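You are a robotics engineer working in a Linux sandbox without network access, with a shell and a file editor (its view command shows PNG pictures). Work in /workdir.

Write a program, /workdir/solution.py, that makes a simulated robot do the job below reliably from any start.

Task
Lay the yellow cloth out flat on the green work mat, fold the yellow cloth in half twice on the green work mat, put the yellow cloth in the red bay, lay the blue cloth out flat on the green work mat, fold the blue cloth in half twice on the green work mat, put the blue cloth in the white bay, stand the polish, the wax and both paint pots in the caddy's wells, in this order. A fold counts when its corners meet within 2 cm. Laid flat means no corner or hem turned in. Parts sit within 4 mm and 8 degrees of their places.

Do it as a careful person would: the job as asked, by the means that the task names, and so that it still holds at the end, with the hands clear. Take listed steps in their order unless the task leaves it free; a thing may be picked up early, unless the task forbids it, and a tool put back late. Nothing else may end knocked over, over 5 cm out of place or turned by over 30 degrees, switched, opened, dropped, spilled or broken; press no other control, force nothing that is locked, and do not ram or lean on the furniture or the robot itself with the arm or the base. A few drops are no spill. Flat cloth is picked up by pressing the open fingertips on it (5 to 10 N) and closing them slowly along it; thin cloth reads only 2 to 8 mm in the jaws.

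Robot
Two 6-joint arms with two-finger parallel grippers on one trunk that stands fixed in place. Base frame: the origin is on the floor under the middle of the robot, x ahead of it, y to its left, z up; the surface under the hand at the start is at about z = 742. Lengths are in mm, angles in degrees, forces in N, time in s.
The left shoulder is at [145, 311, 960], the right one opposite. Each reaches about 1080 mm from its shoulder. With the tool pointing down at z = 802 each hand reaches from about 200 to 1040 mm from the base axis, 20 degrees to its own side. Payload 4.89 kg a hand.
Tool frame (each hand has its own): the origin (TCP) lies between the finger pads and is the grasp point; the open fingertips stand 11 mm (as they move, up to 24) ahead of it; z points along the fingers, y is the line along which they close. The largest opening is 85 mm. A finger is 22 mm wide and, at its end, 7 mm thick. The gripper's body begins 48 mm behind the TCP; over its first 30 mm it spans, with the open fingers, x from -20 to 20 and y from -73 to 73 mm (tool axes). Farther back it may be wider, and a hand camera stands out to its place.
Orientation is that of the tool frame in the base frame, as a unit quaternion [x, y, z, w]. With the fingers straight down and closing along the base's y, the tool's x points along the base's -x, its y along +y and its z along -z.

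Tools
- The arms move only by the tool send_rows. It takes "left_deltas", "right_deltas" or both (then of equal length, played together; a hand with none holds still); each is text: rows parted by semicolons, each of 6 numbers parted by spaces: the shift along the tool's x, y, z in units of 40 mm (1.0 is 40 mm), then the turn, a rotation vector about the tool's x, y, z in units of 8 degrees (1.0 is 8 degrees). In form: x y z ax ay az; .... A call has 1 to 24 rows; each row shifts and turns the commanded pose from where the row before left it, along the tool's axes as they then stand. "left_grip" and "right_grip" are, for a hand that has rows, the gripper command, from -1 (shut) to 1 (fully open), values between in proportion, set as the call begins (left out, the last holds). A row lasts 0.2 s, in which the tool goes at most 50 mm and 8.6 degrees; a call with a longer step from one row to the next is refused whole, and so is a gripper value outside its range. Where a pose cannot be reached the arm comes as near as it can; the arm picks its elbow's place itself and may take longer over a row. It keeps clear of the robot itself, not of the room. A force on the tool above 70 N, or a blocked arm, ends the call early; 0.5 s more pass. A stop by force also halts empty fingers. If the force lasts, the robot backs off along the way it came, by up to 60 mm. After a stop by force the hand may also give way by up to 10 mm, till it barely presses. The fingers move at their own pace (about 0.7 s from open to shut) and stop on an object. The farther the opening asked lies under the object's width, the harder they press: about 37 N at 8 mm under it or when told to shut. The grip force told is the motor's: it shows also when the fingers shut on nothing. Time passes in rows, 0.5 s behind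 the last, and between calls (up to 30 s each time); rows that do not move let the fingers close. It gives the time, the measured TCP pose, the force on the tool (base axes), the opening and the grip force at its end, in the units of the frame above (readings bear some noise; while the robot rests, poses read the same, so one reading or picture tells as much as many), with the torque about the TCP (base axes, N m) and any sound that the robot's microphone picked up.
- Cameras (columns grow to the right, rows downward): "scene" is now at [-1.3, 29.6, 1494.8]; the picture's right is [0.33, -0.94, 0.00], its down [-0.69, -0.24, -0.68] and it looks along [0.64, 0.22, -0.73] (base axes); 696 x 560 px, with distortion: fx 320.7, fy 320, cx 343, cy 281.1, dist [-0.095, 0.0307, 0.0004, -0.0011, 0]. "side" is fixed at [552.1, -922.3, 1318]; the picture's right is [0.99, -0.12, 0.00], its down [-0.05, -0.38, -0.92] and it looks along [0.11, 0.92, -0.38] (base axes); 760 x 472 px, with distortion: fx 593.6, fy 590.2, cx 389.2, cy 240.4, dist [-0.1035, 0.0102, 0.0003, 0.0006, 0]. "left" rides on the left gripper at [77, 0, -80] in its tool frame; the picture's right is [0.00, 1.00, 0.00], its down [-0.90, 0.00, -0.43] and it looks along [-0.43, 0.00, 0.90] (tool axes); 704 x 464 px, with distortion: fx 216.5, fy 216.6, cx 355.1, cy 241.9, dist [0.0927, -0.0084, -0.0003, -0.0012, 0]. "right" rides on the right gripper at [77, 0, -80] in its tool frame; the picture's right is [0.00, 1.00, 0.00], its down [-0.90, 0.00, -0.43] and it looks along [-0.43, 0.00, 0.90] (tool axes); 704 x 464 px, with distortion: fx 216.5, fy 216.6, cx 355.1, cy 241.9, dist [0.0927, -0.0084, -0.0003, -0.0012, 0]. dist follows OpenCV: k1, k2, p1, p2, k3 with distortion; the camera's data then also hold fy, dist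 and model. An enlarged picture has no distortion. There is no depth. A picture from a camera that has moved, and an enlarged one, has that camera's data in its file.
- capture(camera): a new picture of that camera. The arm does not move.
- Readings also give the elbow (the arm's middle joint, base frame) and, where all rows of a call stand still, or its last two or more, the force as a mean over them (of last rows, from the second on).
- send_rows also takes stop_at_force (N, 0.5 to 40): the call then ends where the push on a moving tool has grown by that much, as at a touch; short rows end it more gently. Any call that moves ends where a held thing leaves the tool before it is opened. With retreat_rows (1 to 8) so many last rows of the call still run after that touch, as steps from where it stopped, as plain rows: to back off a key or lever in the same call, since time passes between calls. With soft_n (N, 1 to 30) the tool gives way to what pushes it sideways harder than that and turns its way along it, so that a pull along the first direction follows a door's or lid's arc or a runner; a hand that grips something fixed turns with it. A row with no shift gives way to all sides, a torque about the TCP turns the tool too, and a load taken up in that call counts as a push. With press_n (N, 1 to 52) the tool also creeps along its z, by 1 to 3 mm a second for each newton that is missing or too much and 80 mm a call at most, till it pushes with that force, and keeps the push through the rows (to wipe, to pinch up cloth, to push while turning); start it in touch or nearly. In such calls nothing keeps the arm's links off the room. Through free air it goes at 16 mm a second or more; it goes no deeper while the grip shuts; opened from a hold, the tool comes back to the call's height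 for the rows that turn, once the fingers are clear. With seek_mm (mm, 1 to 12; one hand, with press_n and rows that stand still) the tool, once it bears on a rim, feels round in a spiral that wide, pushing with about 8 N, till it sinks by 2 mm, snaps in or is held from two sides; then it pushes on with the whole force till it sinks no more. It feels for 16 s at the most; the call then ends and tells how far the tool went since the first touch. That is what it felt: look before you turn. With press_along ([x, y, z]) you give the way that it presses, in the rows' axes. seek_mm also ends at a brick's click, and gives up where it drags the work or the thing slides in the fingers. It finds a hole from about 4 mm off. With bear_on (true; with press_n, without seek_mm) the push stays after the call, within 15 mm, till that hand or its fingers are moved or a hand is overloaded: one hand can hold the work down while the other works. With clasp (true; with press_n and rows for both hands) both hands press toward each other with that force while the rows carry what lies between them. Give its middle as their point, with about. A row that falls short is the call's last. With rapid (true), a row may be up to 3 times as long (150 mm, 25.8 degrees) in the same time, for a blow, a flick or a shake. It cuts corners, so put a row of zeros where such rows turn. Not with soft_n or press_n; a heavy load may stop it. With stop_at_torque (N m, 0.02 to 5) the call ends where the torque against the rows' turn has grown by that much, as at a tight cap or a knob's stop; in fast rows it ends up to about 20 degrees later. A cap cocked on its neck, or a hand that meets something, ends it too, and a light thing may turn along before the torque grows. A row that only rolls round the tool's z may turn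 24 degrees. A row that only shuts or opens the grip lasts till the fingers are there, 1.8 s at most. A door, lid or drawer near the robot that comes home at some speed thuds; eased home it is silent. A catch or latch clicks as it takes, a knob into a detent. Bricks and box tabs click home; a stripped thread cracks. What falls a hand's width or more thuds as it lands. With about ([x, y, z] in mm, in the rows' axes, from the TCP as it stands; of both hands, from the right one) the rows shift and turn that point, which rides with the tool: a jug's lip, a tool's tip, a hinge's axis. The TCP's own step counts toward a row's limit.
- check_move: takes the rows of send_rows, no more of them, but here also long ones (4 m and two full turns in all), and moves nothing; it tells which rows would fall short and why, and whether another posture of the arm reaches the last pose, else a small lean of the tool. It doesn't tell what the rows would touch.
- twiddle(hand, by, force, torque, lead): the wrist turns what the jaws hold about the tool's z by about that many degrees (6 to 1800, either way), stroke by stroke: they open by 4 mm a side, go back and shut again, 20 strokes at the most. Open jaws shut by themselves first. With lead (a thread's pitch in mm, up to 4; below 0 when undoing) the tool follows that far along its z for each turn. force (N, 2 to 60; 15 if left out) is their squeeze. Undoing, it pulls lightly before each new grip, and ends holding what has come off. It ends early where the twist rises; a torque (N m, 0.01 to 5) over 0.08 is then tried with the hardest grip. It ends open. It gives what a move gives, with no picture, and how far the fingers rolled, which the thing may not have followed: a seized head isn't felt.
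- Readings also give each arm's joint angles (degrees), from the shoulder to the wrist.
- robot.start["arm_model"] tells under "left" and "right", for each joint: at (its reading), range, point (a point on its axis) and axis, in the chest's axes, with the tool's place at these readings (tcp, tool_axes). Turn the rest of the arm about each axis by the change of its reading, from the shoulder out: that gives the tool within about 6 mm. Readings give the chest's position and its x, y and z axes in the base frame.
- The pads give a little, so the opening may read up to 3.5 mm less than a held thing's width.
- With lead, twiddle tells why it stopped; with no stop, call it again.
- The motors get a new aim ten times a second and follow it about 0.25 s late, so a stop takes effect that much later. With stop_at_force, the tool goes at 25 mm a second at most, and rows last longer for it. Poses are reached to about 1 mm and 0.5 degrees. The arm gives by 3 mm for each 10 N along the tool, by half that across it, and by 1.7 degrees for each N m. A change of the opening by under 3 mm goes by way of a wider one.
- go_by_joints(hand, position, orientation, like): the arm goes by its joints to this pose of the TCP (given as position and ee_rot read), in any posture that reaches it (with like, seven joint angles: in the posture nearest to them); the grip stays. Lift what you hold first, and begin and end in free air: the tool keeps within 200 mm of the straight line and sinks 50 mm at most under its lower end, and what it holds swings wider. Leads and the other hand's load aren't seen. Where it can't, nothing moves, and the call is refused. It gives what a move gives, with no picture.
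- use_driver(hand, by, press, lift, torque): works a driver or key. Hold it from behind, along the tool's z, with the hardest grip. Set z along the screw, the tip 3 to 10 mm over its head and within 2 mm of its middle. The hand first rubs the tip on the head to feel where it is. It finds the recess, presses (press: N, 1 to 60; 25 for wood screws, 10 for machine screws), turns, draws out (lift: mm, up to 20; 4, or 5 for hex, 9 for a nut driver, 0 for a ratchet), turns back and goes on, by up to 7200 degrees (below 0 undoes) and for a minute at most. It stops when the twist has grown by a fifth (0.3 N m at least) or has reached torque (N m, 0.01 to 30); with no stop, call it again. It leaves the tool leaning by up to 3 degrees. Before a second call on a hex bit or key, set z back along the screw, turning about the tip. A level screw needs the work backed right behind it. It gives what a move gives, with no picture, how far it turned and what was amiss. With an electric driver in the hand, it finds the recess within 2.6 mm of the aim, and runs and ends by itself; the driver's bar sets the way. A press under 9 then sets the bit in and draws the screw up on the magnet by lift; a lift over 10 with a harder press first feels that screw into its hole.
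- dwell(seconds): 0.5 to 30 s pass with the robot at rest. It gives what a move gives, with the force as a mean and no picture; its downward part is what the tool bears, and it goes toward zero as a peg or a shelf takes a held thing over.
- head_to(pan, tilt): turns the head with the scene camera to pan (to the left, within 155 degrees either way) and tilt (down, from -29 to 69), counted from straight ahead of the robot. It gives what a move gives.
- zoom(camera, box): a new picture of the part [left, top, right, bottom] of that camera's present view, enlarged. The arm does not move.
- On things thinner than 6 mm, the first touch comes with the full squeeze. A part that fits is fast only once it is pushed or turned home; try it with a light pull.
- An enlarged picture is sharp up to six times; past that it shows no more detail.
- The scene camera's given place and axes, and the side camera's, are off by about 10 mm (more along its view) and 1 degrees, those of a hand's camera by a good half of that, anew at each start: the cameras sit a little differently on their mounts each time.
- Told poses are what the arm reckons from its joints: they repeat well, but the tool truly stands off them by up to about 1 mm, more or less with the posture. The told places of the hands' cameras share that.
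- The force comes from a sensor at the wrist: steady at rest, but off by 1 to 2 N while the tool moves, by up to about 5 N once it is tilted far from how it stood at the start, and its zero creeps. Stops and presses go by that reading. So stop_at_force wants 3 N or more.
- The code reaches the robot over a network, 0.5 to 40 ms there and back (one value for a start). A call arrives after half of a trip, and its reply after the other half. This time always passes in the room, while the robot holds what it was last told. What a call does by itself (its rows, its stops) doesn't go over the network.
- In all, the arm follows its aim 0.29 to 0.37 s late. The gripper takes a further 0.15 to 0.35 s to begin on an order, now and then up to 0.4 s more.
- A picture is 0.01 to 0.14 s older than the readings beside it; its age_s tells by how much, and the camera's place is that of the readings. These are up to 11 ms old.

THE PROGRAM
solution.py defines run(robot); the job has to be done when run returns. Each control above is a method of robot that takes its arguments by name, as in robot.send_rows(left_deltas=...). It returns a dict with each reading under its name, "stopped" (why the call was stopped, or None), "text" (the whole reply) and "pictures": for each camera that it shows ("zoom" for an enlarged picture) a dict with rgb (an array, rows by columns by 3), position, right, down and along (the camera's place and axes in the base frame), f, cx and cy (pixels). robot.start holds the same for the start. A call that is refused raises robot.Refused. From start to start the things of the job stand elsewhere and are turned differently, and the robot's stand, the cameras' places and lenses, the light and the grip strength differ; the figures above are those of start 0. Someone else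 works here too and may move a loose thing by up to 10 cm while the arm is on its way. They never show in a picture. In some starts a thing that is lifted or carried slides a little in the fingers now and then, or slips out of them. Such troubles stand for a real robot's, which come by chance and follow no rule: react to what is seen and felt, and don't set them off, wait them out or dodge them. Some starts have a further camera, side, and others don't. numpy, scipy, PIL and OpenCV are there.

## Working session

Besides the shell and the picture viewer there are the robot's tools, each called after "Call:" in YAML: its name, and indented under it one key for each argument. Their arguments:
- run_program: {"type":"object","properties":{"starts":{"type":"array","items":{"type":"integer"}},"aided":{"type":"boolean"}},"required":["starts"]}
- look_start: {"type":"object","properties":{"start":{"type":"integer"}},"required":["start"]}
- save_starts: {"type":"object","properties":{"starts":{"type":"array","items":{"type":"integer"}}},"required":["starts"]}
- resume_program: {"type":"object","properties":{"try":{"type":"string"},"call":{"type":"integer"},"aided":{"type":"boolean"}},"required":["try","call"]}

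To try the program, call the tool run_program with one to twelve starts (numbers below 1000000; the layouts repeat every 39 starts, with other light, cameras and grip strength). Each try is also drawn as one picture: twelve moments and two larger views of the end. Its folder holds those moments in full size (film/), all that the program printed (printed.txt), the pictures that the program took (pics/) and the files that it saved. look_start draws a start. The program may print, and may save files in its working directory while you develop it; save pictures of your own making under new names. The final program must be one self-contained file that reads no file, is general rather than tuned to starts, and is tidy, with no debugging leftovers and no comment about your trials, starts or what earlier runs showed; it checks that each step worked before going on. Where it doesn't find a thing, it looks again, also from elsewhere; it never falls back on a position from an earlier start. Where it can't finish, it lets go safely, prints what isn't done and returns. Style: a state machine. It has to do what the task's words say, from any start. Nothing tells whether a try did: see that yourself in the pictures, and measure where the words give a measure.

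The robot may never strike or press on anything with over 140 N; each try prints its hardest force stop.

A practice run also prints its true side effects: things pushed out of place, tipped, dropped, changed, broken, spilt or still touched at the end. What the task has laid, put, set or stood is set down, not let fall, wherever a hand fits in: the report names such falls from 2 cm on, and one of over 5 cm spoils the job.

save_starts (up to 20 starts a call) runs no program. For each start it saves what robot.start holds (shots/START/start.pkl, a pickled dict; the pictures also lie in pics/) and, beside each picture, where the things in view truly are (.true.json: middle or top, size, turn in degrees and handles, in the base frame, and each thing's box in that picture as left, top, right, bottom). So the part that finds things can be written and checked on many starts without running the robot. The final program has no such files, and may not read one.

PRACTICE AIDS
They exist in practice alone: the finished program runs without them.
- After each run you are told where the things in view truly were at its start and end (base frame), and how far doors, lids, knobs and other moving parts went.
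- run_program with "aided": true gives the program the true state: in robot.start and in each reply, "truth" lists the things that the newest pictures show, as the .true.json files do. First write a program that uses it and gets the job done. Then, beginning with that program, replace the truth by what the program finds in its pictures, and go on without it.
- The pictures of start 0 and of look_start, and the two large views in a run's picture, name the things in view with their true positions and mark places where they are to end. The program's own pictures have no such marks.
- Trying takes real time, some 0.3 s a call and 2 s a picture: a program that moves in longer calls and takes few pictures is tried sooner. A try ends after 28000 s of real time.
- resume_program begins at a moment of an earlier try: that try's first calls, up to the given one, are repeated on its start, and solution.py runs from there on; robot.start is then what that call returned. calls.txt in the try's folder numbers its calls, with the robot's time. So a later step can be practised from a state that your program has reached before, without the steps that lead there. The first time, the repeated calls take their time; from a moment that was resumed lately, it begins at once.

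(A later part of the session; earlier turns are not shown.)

View /tmp/m.png

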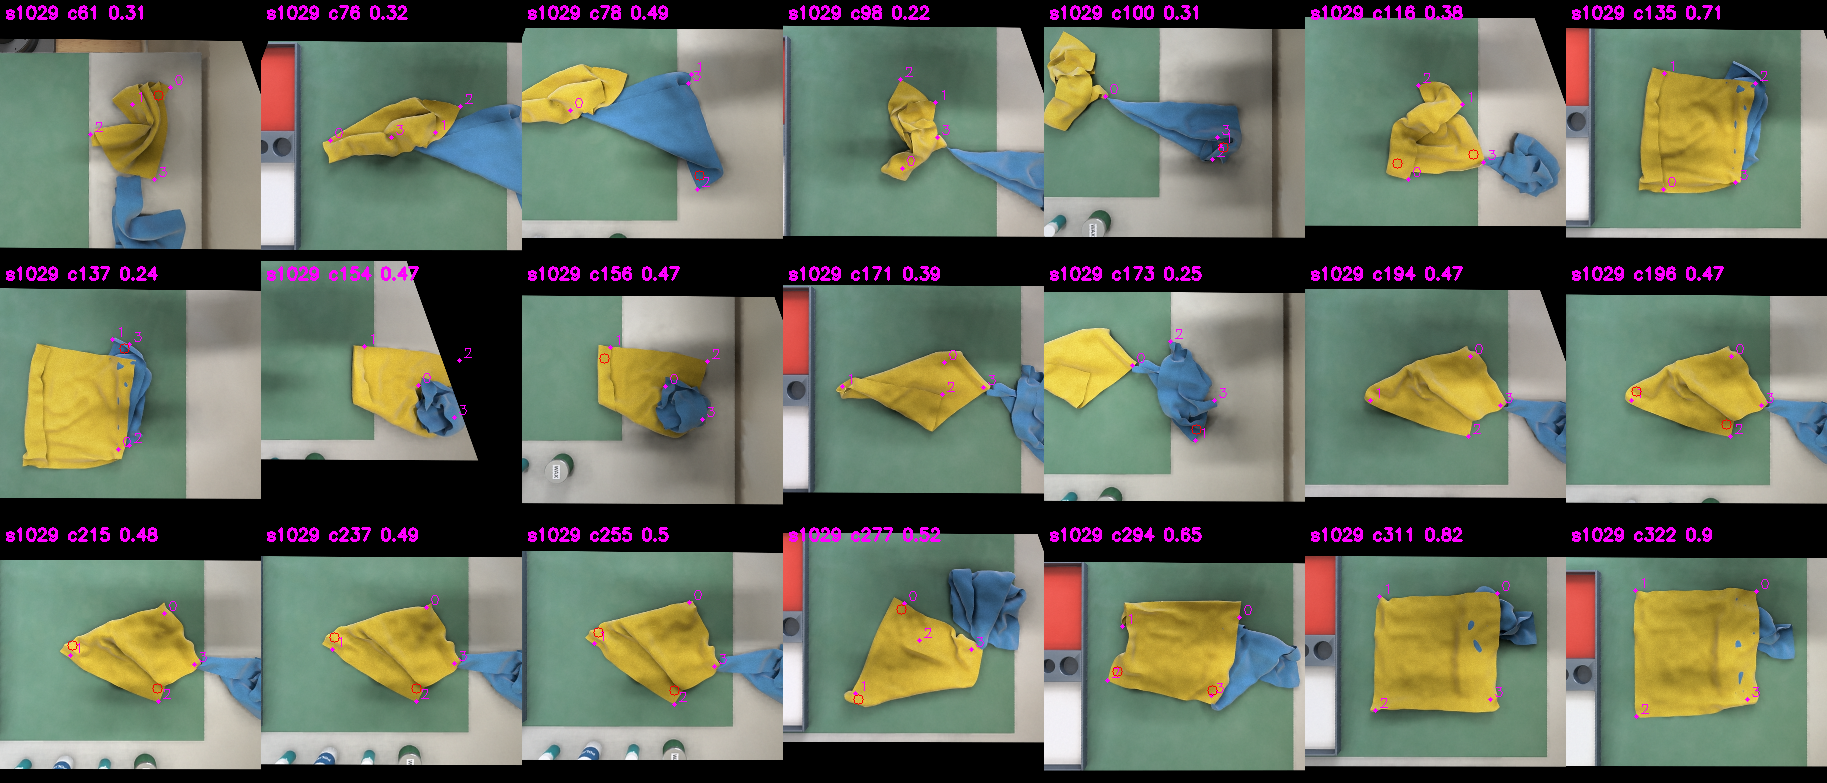

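```bash
cd /workdir; cat dev/dbg.py; cat dev/story.py
```

```text
import pickle, time
np.set_printoptions(suppress=True, precision=1, linewidth=200)
class Spy:
    """dev wrapper: counts calls, keeps truth, saves pictures"""
    def __init__(s, robot):
        SPY.append(s); s._r=robot; s.start=robot.start; s.Refused=robot.Refused; s.calls=0; s.truth={}; s.last=dict(robot.start); s.pots=[]
        s._note(robot.start,'start')
        if 'left_position' not in s.start:
            s.start=dict(s.dwell(seconds=0.5))
    def _note(s,rep,name):
        s.last.update(rep)
        T=rep.get('truth') or []
        for t in T: s.truth[t['name']]=t
        if T: s.pots=[t for t in T if t['name']=='paint pot'] or s.pots
        for c,p in (rep.get('pictures') or {}).items():
            d=dict(p); d['rgb']=cv2.imencode('.png',np.ascontiguousarray(p['rgb'][...,::-1]))[1]
            d['truth']=dict(s.truth); d['pots']=s.pots; d['tag']=getattr(s,'tag','') if 'tag' in s.__dict__ else ''
            d['readings']={k:v for k,v in s.last.items() if k.startswith(('left_','right_','time'))}
            pickle.dump(d,open(f'c{s.calls:04d}_{c}.pkl','wb'))
    def __getattr__(s,n):
        f=getattr(s._r,n)
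        def g(**kw):
            rep=f(**kw); s.calls+=1; s._note(rep,n)
            if n=='send_rows':
                o={k:v for k,v in kw.items() if 'deltas' not in k}
                for h in HANDS:
                    if h+'_deltas' in kw:
                        r=np.array([x.split() for x in kw[h+'_deltas'].split(';')],float)
                        print(s.calls,rep['time_s'],h[0],len(r),r[:,:3].sum(0)*40,o,'->',np.array(rep[h+'_position'])-[0,0,766],'F',rep[h+'_wrist_force'],'m',rep.get(h+'_mean force',[0,0,'-'])[2],'w',rep[h+'_width'],(rep['stopped'] or '')[:60],file=TRACE,flush=True)
                x=[l for l in rep['text'].split('\n') if l and not l.startswith(('left_','right_','chest','head','time','stops so')) and 'joints allow' not in l and 'as was asked' not in l]
                if x: DBG('      TEXT',x)
            return rep
        return g
    def st(s,h,tag=''):
        L=s.last; print(tag,'c',s.calls,'t',L['time_s'],h[0],L[h+'_position'],'F',L[h+'_wrist_force'],'w',L[h+'_width'])
    def cl(s,n='yellow cloth',tag=''):
        t=s.truth[n]; print('   ',tag,'c',s.calls,np.array(t['own_corners']).astype(int).tolist(),t['lies_open'],t['top_z']); return np.array(t['own_corners'])
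LOG=open('log.txt','w')
SPY=[]; TRACE=open('trace.txt','w')
def DBG(*a):
    s=SPY[0] if SPY else None
    print(f'[{s.calls} {s.last["time_s"]:.0f}s]' if s else '',*a,file=LOG,flush=True)
def TIPS(S,tag,hand='left',box=(280,205,430,345)):
    S.tag='t '+tag; S.zoom(camera=hand,box=list(box)); S.tag=''
def OC(S,col='yellow'):
    return np.array(S.truth[col+' cloth']['own_corners'])-[0,0,742]
def pairs(c):
    D=np.linalg.norm(c[:,None]-c,axis=-1); return np.array([D[0,1],D[1,2],D[2,3],D[3,0],D[0,2],D[1,3]]).round().astype(int)
def TRUE(C,tag):
    S=SPY[0]; TIPS(S,tag); TIPS(S,tag,'right')
    if C.colour+' cloth' in S.truth: c=OC(S,C.colour); DBG('  ',tag,[C.arms.width(h) for h in HANDS],pairs(c),'z',c[:,2])
def NOTE(J,last,nxt):
    S=SPY[0]; B=J.bench; n=last.__name__
    pickle.dump((B.eye.mount,B.mat.centre,B.mat.yaw,B.caddy.centre,B.caddy.yaw,[s.place for s in B.supplies]),open('state.pk' if J.cloths else 'state2.pk','wb')) if B.caddy else 0
    if nxt and J.cloths and J.cloth.outline and (n in('inspect','check_square') or last==nxt and n=='check_bay'):
        o=J.cloth.outline; t=S.truth.get(J.cloth.colour+' cloth')
        c=OC(S,J.cloth.colour) if t else None; big=o.open>.85 or n!='inspect'
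        DBG(J.cloth.colour[0].upper(),n,'>',nxt.__name__,f'{o.open:.2f}',*((o.sides.round(),o.gaps.round(),f'u{100*J.cloth.unevenness():.1f}') if big else ()),'T',*((t['lies_open'],'' if not big else np.linalg.norm(c[:,None,:2]-o.corners,axis=-1).min(0).round() if n=='inspect' else pairs(c).max()) if t else ()))
    t=S.truth.get('polishing caddy')
    if t:
        c=np.array(t['centre'][:2])
        if not CAD or norm(CAD[-1]-c)>2: CAD.append(c); len(CAD)>1 and DBG('   CADDY moved',c-CAD[-2],'in',n,'believed',B.caddy.centre-c)
    if n=='stow': DBG('stow',[s.stowed for s in B.supplies])
    return S.last['time_s']>TMAX or STOP(J,n,nxt and nxt.__name__)
CAD=[]
def STRIP(J,k):
    S=SPY[0]; C=J.cloth; K=J.bench.caddy; t=C.colour+' cloth' in S.truth
    DBG('   strip',K.offsets(k).ravel().round(),np.linalg.norm(np.diff(k,axis=0),axis=1).round(),C.outline.gaps[1:].round(),*(('T',np.sort(pairs(OC(S,C.colour)))[:2],np.c_[K.offsets(OC(S,C.colour)[:,:2]),OC(S,C.colour)[:,2]].round().ravel()) if t else ()))
TMAX=1100; STOP=lambda J,a,b:False
def IMB(C,G,k):
    A=C.arms; m={h:(tool_frame(A.pose(h))[1].T@A.readings[h+'_moment'])[0] for h in G}
    C.imb={h:round(100*(m[h]-C.imb[h])) for h in G} if k else m
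SLOW=False

PA=[5,26]
def REL(C):
    if C.colour+' cloth' not in SPY[0].truth: return ()
    c=OC(SPY[0],C.colour); return (c-[*c[0,:2],0]).round().astype(int)
exec(open('/workdir/dev/sol.py').read())
import re
# story.py cols scale run:lo-hi ...
ims=[];lab=[]; cols,scale=int(sys.argv[1]),float(sys.argv[2]); H=int(os.environ.get('HALF',175))
for a in sys.argv[3:]:
    r,rg=a.split(':'); lo,hi=map(int,rg.split('-'))
    st=pickle.load(open(f'/workdir/runs/{r}/state.pk','rb'))
    P=[(int(l.split()[0]),np.array(re.search(r'-> \[([^\]]*)\]',l)[1].split(),float)) for l in open(f'/workdir/runs/{r}/trace.txt') if "grip': -1" in l]
    L=[(int(f[-13:-9]),f) for f in sorted(glob.glob(f'/workdir/runs/{r}/c*zoom.pkl')) if pickle.load(open(f,'rb'))['tag'].startswith('look')]
    for (c,f),(c2,_) in zip(L,L[1:]+[(9999,0)]):
        if not lo<=c<=hi: continue
        d=load(f); col=d['tag'].split()[1]; t=d['truth'].get(col+' cloth'); v=View(d,st[0])
        rim=cloth_rim(v,col,v.ground(v.size/2),330,Frame(st[3],st[4]))
        if rim is None: continue
        g=grid((rim.max(0)+rim.min(0))/2,H,1/scale); im=np.clip(v.sample(at_height(g,2))[...,::-1],0,255).astype(np.uint8).copy()
        Q=lambda q:(int(round((q[1]-g[0,0,1])*scale)),int(round((q[0]-g[0,0,0])*scale)))
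        for i,q in enumerate(t['own_corners'] if t else []):
            q=Q(v.ground(v.pixels(np.array(q,float)),2)); cv2.circle(im,q,2,(255,0,255),-1); cv2.putText(im,str(i),(q[0]+4,q[1]-3),0,.45,(255,0,255),1)
        for n,p in P:
            if c<n<c2 and p[2]<15: cv2.circle(im,Q(p),int(11*scale),(0,0,255),1)
        ims.append(im); lab.append(f"s{r.split('start')[1]} c{c} {t['lies_open'] if t else ''}")
cv2.imwrite('/tmp/m.png',montage(ims,cols,1,lab)); print(len(ims))
```

```bash
cd /workdir; awk '($1>=84 && $1<=96) || ($1>=104 && $1<=114) || ($1>=141 && $1<=152) || ($1>=180 && $1<=192)' runs/101_start1029/trace.txt | tr -s ' ' | cut -c1-190; cat src/a_core.py | sed -n 150,358p
```

```text
84 139.0 l 1 [0. 0. 0.] {'left_grip': -1.0} -> [677.7 500. -0.5] F [-1.4, -0.1, 7.5] m 6.96 w 1.9 
85 142.7 r 15 [-488.2 252.2 160. ] {'right_grip': -1.0} -> [505.8 271.1 39.3] F [0.1, -0.4, 0.0] m - w 0.0 
86 144.5 r 6 [ 0. 0. 29.] {} -> [506. 269.8 11. ] F [0.5, -0.2, 0.2] m 0.09 w 0.0 
87 146.3 r 6 [0. 0. 9.] {'stop_at_force': 8} -> [506. 269.9 3.1] F [1.3, -0.1, 3.4] m 3.12 w 0.0 
88 147.8 r 4 [0. 0. 1.4] {} -> [506.2 269.9 2.5] F [0.8, -0.4, 4.2] m 4.28 w 0.0 
89 149.2 r 4 [0. 0. 1.1] {} -> [506.3 269.9 2.4] F [0.4, -0.9, 5.4] m 5.23 w 0.0 
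90 150.7 r 4 [0. 0. 0.8] {} -> [506.4 270. 2.3] F [-0.1, -1.4, 7.0] m 6.87 w 0.0 
91 152.1 r 4 [0. 0. 0.3] {} -> [506.4 270. 2.3] F [0.1, -1.4, 6.7] m 6.88 w 0.0 
92 153.5 r 4 [0. 0. 0.3] {} -> [506.5 270.1 2.2] F [-0.7, -1.7, 9.2] m 8.95 w 0.0 
93 159.0 l 24 [ 7.4 36.8 -361. ] {} -> [670.8 545.5 362.3] F [-0.5, 0.0, -0.4] m - w 1.9 
94 163.2 l 18 [ 0. -132.5 297.6] {} -> [669.6 545.7 37. ] F [-0.4, 1.1, 1.0] m - w 1.9 
95 165.0 l 3 [0. 0. 0.] {'left_grip': -0.2941176470588235} -> [669.6 545.6 37.1] F [-0.1, 1.0, 1.3] m 1.1 w 30.0 
96 166.7 l 5 [ 0. 10.2 -52.8] {} -> [670.3 533.5 89.6] F [-0.3, 1.1, 0.3] m - w 30.0 
104 185.9 l 1 [0. 0. 0.] {'left_grip': -1.0} -> [668.4 584.3 3.2] F [0.2, 0.7, 7.6] m 7.31 w 2.7 
105 189.8 r 16 [-542.3 214.6 160. ] {'right_grip': -1.0} -> [568.3 292.6 38.7] F [0.4, -0.3, 0.3] m - w 0.0 
106 191.6 r 6 [ 0. 0. 29.] {} -> [567.8 292.2 9.9] F [-0.2, -0.3, 1.4] m 1.15 w 0.0 
107 193.4 r 6 [0. 0. 9.] {'stop_at_force': 8} -> [568.2 292.8 3.3] F [-0.5, -1.0, 6.2] m 6.09 w 0.0 
108 194.9 r 4 [0. 0. 0.9] {} -> [568.2 292.8 3.2] F [-0.4, -1.1, 6.0] m 6.15 w 0.0 
109 196.3 r 4 [0. 0. 0.9] {} -> [568.3 292.9 3.1] F [-0.9, -1.6, 7.5] m 7.6 w 0.0 
110 197.8 r 4 [0. 0. 0.4] {} -> [568.4 293. 3. ] F [-1.0, -1.8, 9.5] m 9.43 w 0.0 
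111 203.2 l 24 [-118.4 -3.7 -368.9] {} -> [669.7 553.8 382.7] F [0.4, 0.8, 1.1] m - w 2.3 
112 207.8 l 20 [ -1.3 -147.7 312.7] {} -> [670.7 545.7 36.9] F [0.0, 1.0, 1.7] m - w 2.3 
113 209.7 l 3 [0. 0. 0.] {'left_grip': -0.2941176470588235} -> [670.6 545.7 37. ] F [-0.1, 0.7, 1.0] m 1.2 w 30.4 
114 211.3 l 5 [ 0. 10.2 -52.8] {} -> [671.2 532.9 89.3] F [-0.2, 1.0, 1.1] m - w 30.4 
141 262.3 l 1 [0. 0. 0.] {'left_grip': -1.0} -> [457. 331. 3.9] F [-1.5, -0.6, 6.4] m 5.33 w 1.5 
142 266.9 r 16 [-562.6 111.2 176.2] {'right_grip': -1.0} -> [671.1 253.9 40. ] F [-0.1, -0.2, 0.4] m - w 0.0 
143 268.8 r 6 [ 1.8 0.7 28. ] {} -> [671.9 253.8 11.1] F [0.0, -0.4, 0.2] m 0.13 w 0.0 
144 270.6 r 6 [0.6 0.2 9. ] {'stop_at_force': 8} -> [671.7 253.6 2.4] F [-0.1, -0.7, 0.2] m 0.15 w 0.0 
145 272.0 r 4 [0.1 0.1 2.3] {} -> [671.6 253.7 1.6] F [0.1, -0.3, 2.8] m 2.25 w 0.0 
146 273.5 r 4 [0.1 0. 1.7] {} -> [671.6 253.8 1.5] F [-0.2, -0.5, 5.5] m 5.51 w 0.0 
147 274.9 r 4 [0. 0. 0.7] {} -> [671.7 253.8 1.5] F [-0.5, -0.9, 7.5] m 7.4 w 0.0 
148 280.4 l 24 [ -53.4 53.7 -380.8] {} -> [509.8 385.4 385.7] F [-0.2, -0.2, 0.3] m - w 1.5 
149 285.8 l 24 [-160.3 62. 251.6] {} -> [670.8 546.9 153.7] F [-0.1, 0.6, 0.9] m - w 1.5 
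150 287.8 l 7 [ 0. -46.8 105. ] {} -> [670.8 547. 38.8] F [-0.3, 0.9, 1.1] m - w 1.5 
151 289.5 l 3 [0. 0. 0.] {'left_grip': -0.2941176470588235} -> [670.6 547. 39. ] F [-0.4, 0.8, 1.1] m 1.13 w 29.6 
152 291.1 l 5 [ 0. 10.2 -52.8] {} -> [670.6 534.6 90.8] F [-0.3, 1.0, 0.9] m - w 29.6 
180 348.1 l 1 [0. 0. 0.] {'left_grip': -1.0} -> [676.8 507.4 0.2] F [-0.7, -0.1, 8.1] m 7.04 w 7.2 
181 351.9 r 15 [-513.2 249.1 160. ] {'right_grip': -1.0} -> [523.9 289.1 40.1] F [0.5, -0.4, 0.2] m - w 0.0 
182 353.7 r 6 [ 0. 0. 29.] {} -> [523.4 288.2 11.3] F [0.1, -0.9, 2.1] m 1.86 w 0.0 
183 355.1 r 6 [0. 0. 9.] {'stop_at_force': 8} -> [524.7 288.9 11.2] F [0.1, -0.8, 3.7] m - w 0.0 stopped in row 4 (right hand): the force on the tool changed
184 357.1 r 4 [-0. 0. 1.8] {} -> [524.8 289.2 10.7] F [0.1, -0.4, 5.8] m 5.84 w 0.0 
185 358.6 r 4 [-0. 0. 1.1] {} -> [524.9 289.5 10.2] F [0.1, -0.2, 7.6] m 7.49 w 0.0 
186 360.0 r 4 [-0. 0. 0.7] {} -> [524.9 289.5 10.2] F [-0.1, -0.3, 7.6] m 7.47 w 0.0 
187 361.4 r 4 [-0. 0. 0.7] {} -> [525.3 289.6 9.8] F [0.1, 0.2, 9.1] m 8.81 w 0.0 
188 362.9 r 4 [0. 0. 0.3] {} -> [525.4 289.6 9.8] F [0.3, -0.2, 8.9] m 9.05 w 0.0 
189 368.3 l 24 [ 7.2 31.9 -359. ] {} -> [668.6 543.1 357.1] F [-4.1, -8.3, -10.3] m - w 1.9 
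190 372.5 l 18 [ 0. -132.5 297.6] {} -> [670. 546.1 36.4] F [-0.1, 1.1, 1.4] m - w 1.9 
191 374.2 l 3 [0. 0. 0.] {'left_grip': -0.2941176470588235} -> [670. 546.1 36.5] F [-0.3, 0.9, 1.4] m 1.27 w 30.0 
192 375.8 l 5 [ 0. 10.2 -52.8] {} -> [670. 533.4 88.6] F [-0.5, 0.1, 0.4] m - w 30.0 
        self.aims = {hand: self.pose(hand) for hand in HANDS}
        self.wall_y = np.inf

    def width(self, hand):
        return self.readings[hand + "_width"]

    def force(self, hand):
        """The force on the hand; as a mean, where the last call ended at rest."""
        return np.array(self.readings.get(hand + "_mean force", self.readings[hand + "_wrist_force"]), float)

    def pose(self, hand):
        axes = Rotation.from_quat(self.readings[hand + "_ee_rot"]).as_matrix()
        tips = np.array(self.readings[hand + "_position"]) + TIP * axes[:, 2]
        yaw, nod, roll = Rotation.from_matrix(axes @ DOWNWARD).as_euler("ZYX", degrees=True)
        p = pose(tips, tips[2] - MAT_Z, yaw, -nod, roll)
        azimuth = arm_shape(hand, p)[0]
        p[3] = azimuth + wrap(yaw - azimuth)
        return p

    def reaches(self, hand, p, spare=0):
        """Whether the arm gets to the pose, with wrist, fingers and camera clear of the wall."""
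        azimuth, stretch, housing, _ = arm_shape(hand, p)
        tcp, axes = tool_frame(p)
        outermost = max(housing[1] + 75, (tcp + axes @ [90, 0, -90])[1] + 40,
                        (tcp - 242 * axes[:, 2])[1] + 70, tcp[1] + 80)
        untwisted = np.cross(axes[:, 2], np.append(heading(azimuth - 90), 0))
        twist = p[3] - azimuth + wrap(bearing(untwisted @ axes) - p[3] + azimuth)
        return 150 < stretch < 805 - spare and abs(twist) < 170 and outermost < self.wall_y

    def leaned(self, hand, p, spare=0):
        """The pose, with the tool leaning as far from or toward the arm's base as reach needs."""
        radial = np.r_[0, 0, 0, 0, heading(arm_shape(hand, p)[0] - p[3])]
        for lean in sorted(range(-44, 45, 4), key=abs):
            if self.reaches(hand, p + lean * radial, spare):
                return p + lean * radial
        return self.leaned(hand, p, spare - 10) if spare > 0 else None

    def pitched(self, hand, poses, most=32):
        """The poses with the least common pitch that brings them all within reach."""
        for pitch in sorted(range(-most, most + 1, 4), key=abs):
            tried = [p + [0, 0, 0, 0, pitch, 0] for p in poses]
            if all(self.reaches(hand, p) for p in tried):
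                return tried
        return None

    def follow(self, stations, step=45.0, opening=None, rest=1, **options):
        """Takes the hands through stations ({hand: pose}, optionally with its own "step" and "rest").

        Returns why the robot stopped early, if that was asked for; other stops are setbacks.
        """
        hands = [h for h in HANDS if any(h in station for station in stations)]
        tracks = {h: [self.aims[h]] for h in hands}
        turn, order = (25.0, 2) if options.get("rapid") else (8.4, 1)
        for station in stations:
            ends = {h: (tracks[h][-1], station.get(h, tracks[h][-1])) for h in hands}
            count = max(max(norm(b[:3] - a[:3]) / station.get("step", step),
                            np.linalg.norm(b[3:] - a[3:], order) / turn) for a, b in ends.values())
            for h, (a, b) in ends.items():
                tracks[h] += [*np.linspace(a, b, int(np.ceil(count)) + 1)[1:], *[b] * station.get("rest", 0)]
        tracks = {h: track + [track[-1]] * rest for h, track in tracks.items()}
        for first in range(0, len(tracks[hands[0]]) - 1, 24):
            why = self._send({h: track[first:first + 25] for h, track in tracks.items()}, opening, options)
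            if why and "as was asked" in why:
                return why
            if why:
                raise (Slipped if "left the tool" in why else Setback)(why)
        return None

    def move(self, hand, *poses, **options):
        return self.follow([{hand: p} for p in poses], **options)

    def travel(self, goals, opening=None, rest=1):
        """Takes hands up, over the things on the table and down to their goals ({hand: pose})."""
        def aloft(hand, p):
            high = raised(p, max(CLEAR - p[2], 0))
            leaned = self.leaned(hand, high)
            return high if leaned is None else leaned

        self.follow([{h: aloft(h, self.aims[h]) for h in goals},
                     {h: aloft(h, p) for h, p in goals.items()}, goals], opening=opening, rest=rest)

    def stay(self, hands, rows=1, opening=None, **options):
        """Holds still, while the fingers move or the tool presses."""
        return self.follow([{h: self.aims[h] for h in hands}], opening=opening, rest=rows, **options)

    def withdraw(self, hands, opening=30.0):
        """Opens the fingers, draws them back along themselves and lifts them."""
        self.stay(hands, 3, opening=opening)
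        back = {h: self.aims[h] - np.r_[tool_frame(self.aims[h])[1][:, 2] * 30, 0, 0, 0] for h in hands}
        self.follow([back, {h: raised(p, 25) for h, p in back.items()}], step=15, rest=0)

    def feel(self, hand, goal, step, force):
        """Moves till the goal or a touch that a second try confirms; tells whether it touched."""
        touch = None
        while self.move(hand, goal, step=step, stop_at_force=force):
            if touch is not None and norm(self.pose(hand)[:3] - goal[:3]) > norm(touch - goal[:3]) - 1.5:
                return True
            touch = self.pose(hand)[:3]
        return False

    @staticmethod
    def _deltas(tracks):
        texts = {}
        for hand, track in tracks.items():
            frames = [tool_frame(p) for p in track]
            rows = [np.r_[axes.T @ (to - tcp) / 40,
                          Rotation.from_matrix(axes.T @ to_axes).as_rotvec(degrees=True) / 8]
                    for (tcp, axes), (to, to_axes) in zip(frames, frames[1:])]
            texts[hand + "_deltas"] = "; ".join(" ".join(f"{v:.4f}" for v in row) for row in rows)
        return texts

    def _send(self, tracks, opening, options):
        call = {**self._deltas(tracks), **options}
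        if opening is not None:
            call.update({hand + "_grip": float(np.clip(opening / 42.5 - 1, -1, 1)) for hand in tracks})
        reply = self.robot.send_rows(**call)
        self.readings = reply
        self.aims.update({hand: track[-1] for hand, track in tracks.items()})
        short = max(norm(self.pose(hand)[:3] - self.aims[hand][:3]) for hand in tracks)
        for hand in HANDS:
            reached = self.pose(hand)
            if hand in tracks and not reply["stopped"] and norm(reached - self.aims[hand]) > 7: DBG('   SHORT', hand, self.aims[hand], reached - self.aims[hand])
            if reply["stopped"] or norm(reached - self.aims[hand]) > 3.5 + 0.6 * norm(self.force(hand)):
                self.aims[hand] = reached
        return reply["stopped"] or ("an arm fell short of its aim" if short > 20 else None)


# ---------------------------------------------------------------- pictures

class View:
    """A picture with its camera; mount corrects the told place and axes (mm, degrees), gains the colours."""

    def __init__(self, picture, mount=np.zeros(6), gains=None):
        self.picture = picture
        self.place = self.axes = None
        self.focal = np.array([picture["f"], picture.get("fy", picture["f"])])
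        self.centre = np.array([picture["cx"], picture["cy"]])
        self.dist = np.asarray(picture.get("dist", np.zeros(5)), float)
        self.gains = colour_gains(picture["rgb"]) if gains is None else gains
        self.rgb = np.ascontiguousarray(picture["rgb"] * self.gains, np.float32)
        self.size = np.array(self.rgb.shape[1::-1])
        self.mounted(mount)

    def mounted(self, mount):
        """Sets the camera on its mount anew; returns the view."""
        told = np.column_stack([self.picture[name] for name in ("right", "down", "along")])
        self.place = np.asarray(self.picture["position"]) + told @ mount[:3]
        self.axes = told @ Rotation.from_rotvec(mount[3:], degrees=True).as_matrix()
        return self

    def _distort(self, ideal):
        k1, k2, p1, p2, k3 = self.dist
        x, y = ideal[..., 0], ideal[..., 1]
        r2 = np.minimum(x * x + y * y, 5.0)
        gain = 1 + r2 * (k1 + r2 * (k2 + r2 * k3))
        return np.stack([x * gain + 2 * p1 * x * y + p2 * (r2 + 2 * x * x),
                         y * gain + 2 * p2 * x * y + p1 * (r2 + 2 * y * y)], axis=-1)

    def pixels(self, points):
        local = (np.asarray(points, float) - self.place) @ self.axes
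        ideal = np.clip(local[..., :2] / np.maximum(local[..., 2:], 1e-3), -20, 20)
        return self._distort(ideal) * self.focal + self.centre

    def ground(self, pixels, height=0.0):
        """Where the pixels' rays meet the level so high over the mat."""
        seen = (np.asarray(pixels, float) - self.centre) / self.focal
        ideal = seen.copy()
        for _ in range(12 if self.dist.any() else 0):
            ideal += 0.8 * (seen - self._distort(ideal))
        rays = ideal @ self.axes[:, :2].T + self.axes[:, 2]
        drop = np.minimum(rays[..., 2:], -1e-3)
        return self.place[:2] + rays[..., :2] * (MAT_Z + height - self.place[2]) / drop

    def shows(self, points):
        """Which of the points lie within the picture."""
        uv = self.pixels(points)
        return ((uv > 2) & (uv < self.size - 3)).all(axis=-1)

    def sample(self, points):
        """The picture's colours at a 2-D array of points."""
        uv = self.pixels(points).astype(np.float32)
        return cv2.remap(self.rgb, uv[..., 0], uv[..., 1], cv2.INTER_LINEAR)


class Eye:
    """The left hand's camera."""

    def __init__(self, arms):
        self.arms = arms
        self.mount, self.gains = np.zeros(6), None
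        self.lens = arms.robot.capture(camera=LEFT)["pictures"][LEFT]
        tcp, axes = tool_frame(arms.pose(LEFT))
        self.seat = {name: axes.T @ self.lens[name] for name in ("right", "down", "along")}
        self.offset = axes.T @ (self.lens["position"] - tcp)

    def whole(self):
        return View(self.arms.robot.capture(camera=LEFT)["pictures"][LEFT], self.mount, self.gains)

    def enlarged(self, centre, half, height=0.0):
        """An enlarged picture of the level square round the centre."""
        tcp, axes = tool_frame(self.arms.pose(LEFT))
        camera = {**self.lens, **{name: axes @ v for name, v in self.seat.items()},
                  "position": tcp + axes @ self.offset}
        view = View(camera, self.mount, self.gains)
        pixels = view.pixels(at_height(centre + half * SQUARE, height))
        low = np.clip(pixels.min(axis=0), 0, view.size - 40)
        high = np.clip(pixels.max(axis=0), low + 40, view.size)
        reply = self.arms.robot.zoom(camera=LEFT, box=[int(v) for v in (*low, *high)])
        return View(reply["pictures"]["zoom"], self.mount, self.gains)
```

```bash
cd /workdir; cp -r src /tmp/src_101; cat dev/ed.py; sed -n 1,148p src/a_core.py; grep -n "midline(\[" /tmp/src_100/f_cloth.py
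```

```text
def sub(f,a,b,n=1):
    f='/workdir/src/'+f.replace('.py','')+'.py' if not f.startswith('/') else f
    s=open(f).read(); assert a in s,(f,a); open(f,'w').write(s.replace(a,b,n))
def between(f,a,b,new):
    f='/workdir/src/'+f.replace('.py','')+'.py' if not f.startswith('/') else f
    s=open(f).read(); i=s.index(a); j=s.index(b,i+1) if b else len(s); open(f,'w').write(s[:i]+new+s[j:])
import itertools
from collections import Counter, namedtuple
from contextlib import suppress

import cv2
import numpy as np
from scipy.ndimage import gaussian_filter1d, maximum_filter1d
from scipy.optimize import least_squares
from scipy.spatial.transform import Rotation

LEFT, RIGHT = "left", "right"
HANDS = (LEFT, RIGHT)
MAT_Z = 742.0
MAT_HALF = np.array([227.0, 309.0])
WALL_OFFSET = 545.0             # from the mat's middle to the wall on its left
TIP = 24.0                      # the shut fingertips' lead over the TCP
CLEAR = 115.0                   # fingertips so high pass over all that stands on the table
SQUARE = np.array([[-1.0, -1.0], [1.0, -1.0], [1.0, 1.0], [-1.0, 1.0]])


# ---------------------------------------------------------------- geometry

def norm(v):
    return float(np.linalg.norm(v))


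def unit(v):
    return np.asarray(v, float) / max(norm(v), 1e-9)


def bearing(v):
    return float(np.degrees(np.arctan2(v[1], v[0])))


def heading(degrees):
    return np.array([np.cos(np.radians(degrees)), np.sin(np.radians(degrees))])


def across(v):
    """The plane vector turned by a quarter turn to the left."""
    return np.array([-v[1], v[0]])


def wrap(degrees, period=360.0):
    return (degrees + period / 2) % period - period / 2


def turned(points, degrees):
    x = heading(degrees)
    return np.asarray(points, float) @ np.array([x, across(x)])


def gap_to_segment(points, a, b):
    points = np.asarray(points, float)
    share = np.clip((points - a) @ (b - a) / max(norm(b - a) ** 2, 1e-9), 0, 1)
    return np.linalg.norm(points - a - share[..., None] * (b - a), axis=-1)


def at_height(points, height):
    """Plane points as points in space, so high over the mat."""
    points = np.asarray(points, float)
    z = np.broadcast_to(MAT_Z + height, points.shape[:-1])
    return np.concatenate([points, z[..., None]], axis=-1)


def pose(xy, height, yaw=0.0, pitch=0.0, roll=0.0):
    """A hand's pose: the place of the shut fingertips, their height over the mat, and angles.

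    At yaw 0 the fingers close along y and the camera is on the robot's side. Pitch swings the
    fingertips forward about the closing line, roll swings them to the left along it.
    """
    return np.array([xy[0], xy[1], height, yaw, pitch, roll], float)


def raised(p, by):
    return p + np.array([0, 0, by, 0, 0, 0])


def shifted(p, by):
    return p + np.array([by[0], by[1], 0, 0, 0, 0])


RIGHT_REST = pose([400, -400], 200, 60)
DOWNWARD = np.diag([-1.0, 1.0, -1.0])
HAND_BALLS = np.array([[0, 0, 8, 25], [0, 0, -30, 48], [0, 0, -70, 62], [0, 0, -130, 48], [0, 0, -185, 50],
                       [0, 0, -242, 65], [77, 0, -80, 35]], float)      # in the tool's axes, with radius


def tool_frame(p):
    """The TCP and the tool's axes for a pose."""
    axes = Rotation.from_euler("ZYX", [p[3], -p[4], p[5]], degrees=True).as_matrix() @ DOWNWARD
    return at_height(p[:2], p[2]) - TIP * axes[:, 2], axes


def tilted(p, lean):
    """The pose with the fingertips swung toward a plane direction, by its length in degrees."""
    turn = Rotation.from_rotvec([lean[1], -lean[0], 0], degrees=True).as_matrix()
    yaw, nod, roll = Rotation.from_matrix(turn @ tool_frame(p)[1] @ DOWNWARD).as_euler("ZYX", degrees=True)
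    return pose(p, p[2], p[3] + wrap(yaw - p[3]), -nod, roll)


def opened(p, opening):
    """The pose that brings fingertips so far open, which stand farther back, to the place of the shut ones."""
    return p + np.r_[tool_frame(p)[1][:, 2], 0, 0, 0] * (57 - np.sqrt(57 ** 2 - (opening / 2 - 5) ** 2))


def heel(p):
    """How far the lowest edge of the shut fingertips lies under their middle."""
    return np.abs(tool_frame(p)[1][2, :2]) @ [11, 7]


def arm_shape(hand, p):
    """The arm's azimuth, its stretch from shoulder to wrist, and the wrist housing's outer and inner end."""
    side = 1 if hand == LEFT else -1
    shoulder = np.array([60.0, 420.0 * side, 960.0])
    tcp, axes = tool_frame(p)
    wrist = tcp - 242 * axes[:, 2] - shoulder
    azimuth = bearing(wrist) + side * np.degrees(np.arcsin(134 / max(norm(wrist[:2]), 134)))
    lateral = np.append(heading(azimuth + 90), 0)
    housing = wrist + 134 * side * lateral - 100 * unit(np.cross(axes[:, 2], lateral))
    return azimuth, norm(housing), shoulder + housing, shoulder + housing - 134 * side * lateral


def hand_gap(poses):
    """The room between the two hands, each taken as a chain of balls."""
    chains = []
    for hand, p in poses.items():
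        tcp, axes = tool_frame(p)
        chains.append(np.vstack([tcp + HAND_BALLS[:, :3] @ axes.T, *arm_shape(hand, p)[2:]]))
    radii = np.append(HAND_BALLS[:, 3], [65, 55])
    return (np.linalg.norm(chains[0][:, None] - chains[1], axis=-1) - radii[:, None] - radii).min()


# ---------------------------------------------------------------- the arms

class Setback(Exception):
    """A step did not come off; the job goes on from a fresh look."""


class Slipped(Setback):
    """What a hand held has left it."""


class Arms:
    """Moves the hands through poses and keeps the newest readings."""

    def __init__(self, robot):
        self.robot = robot
```

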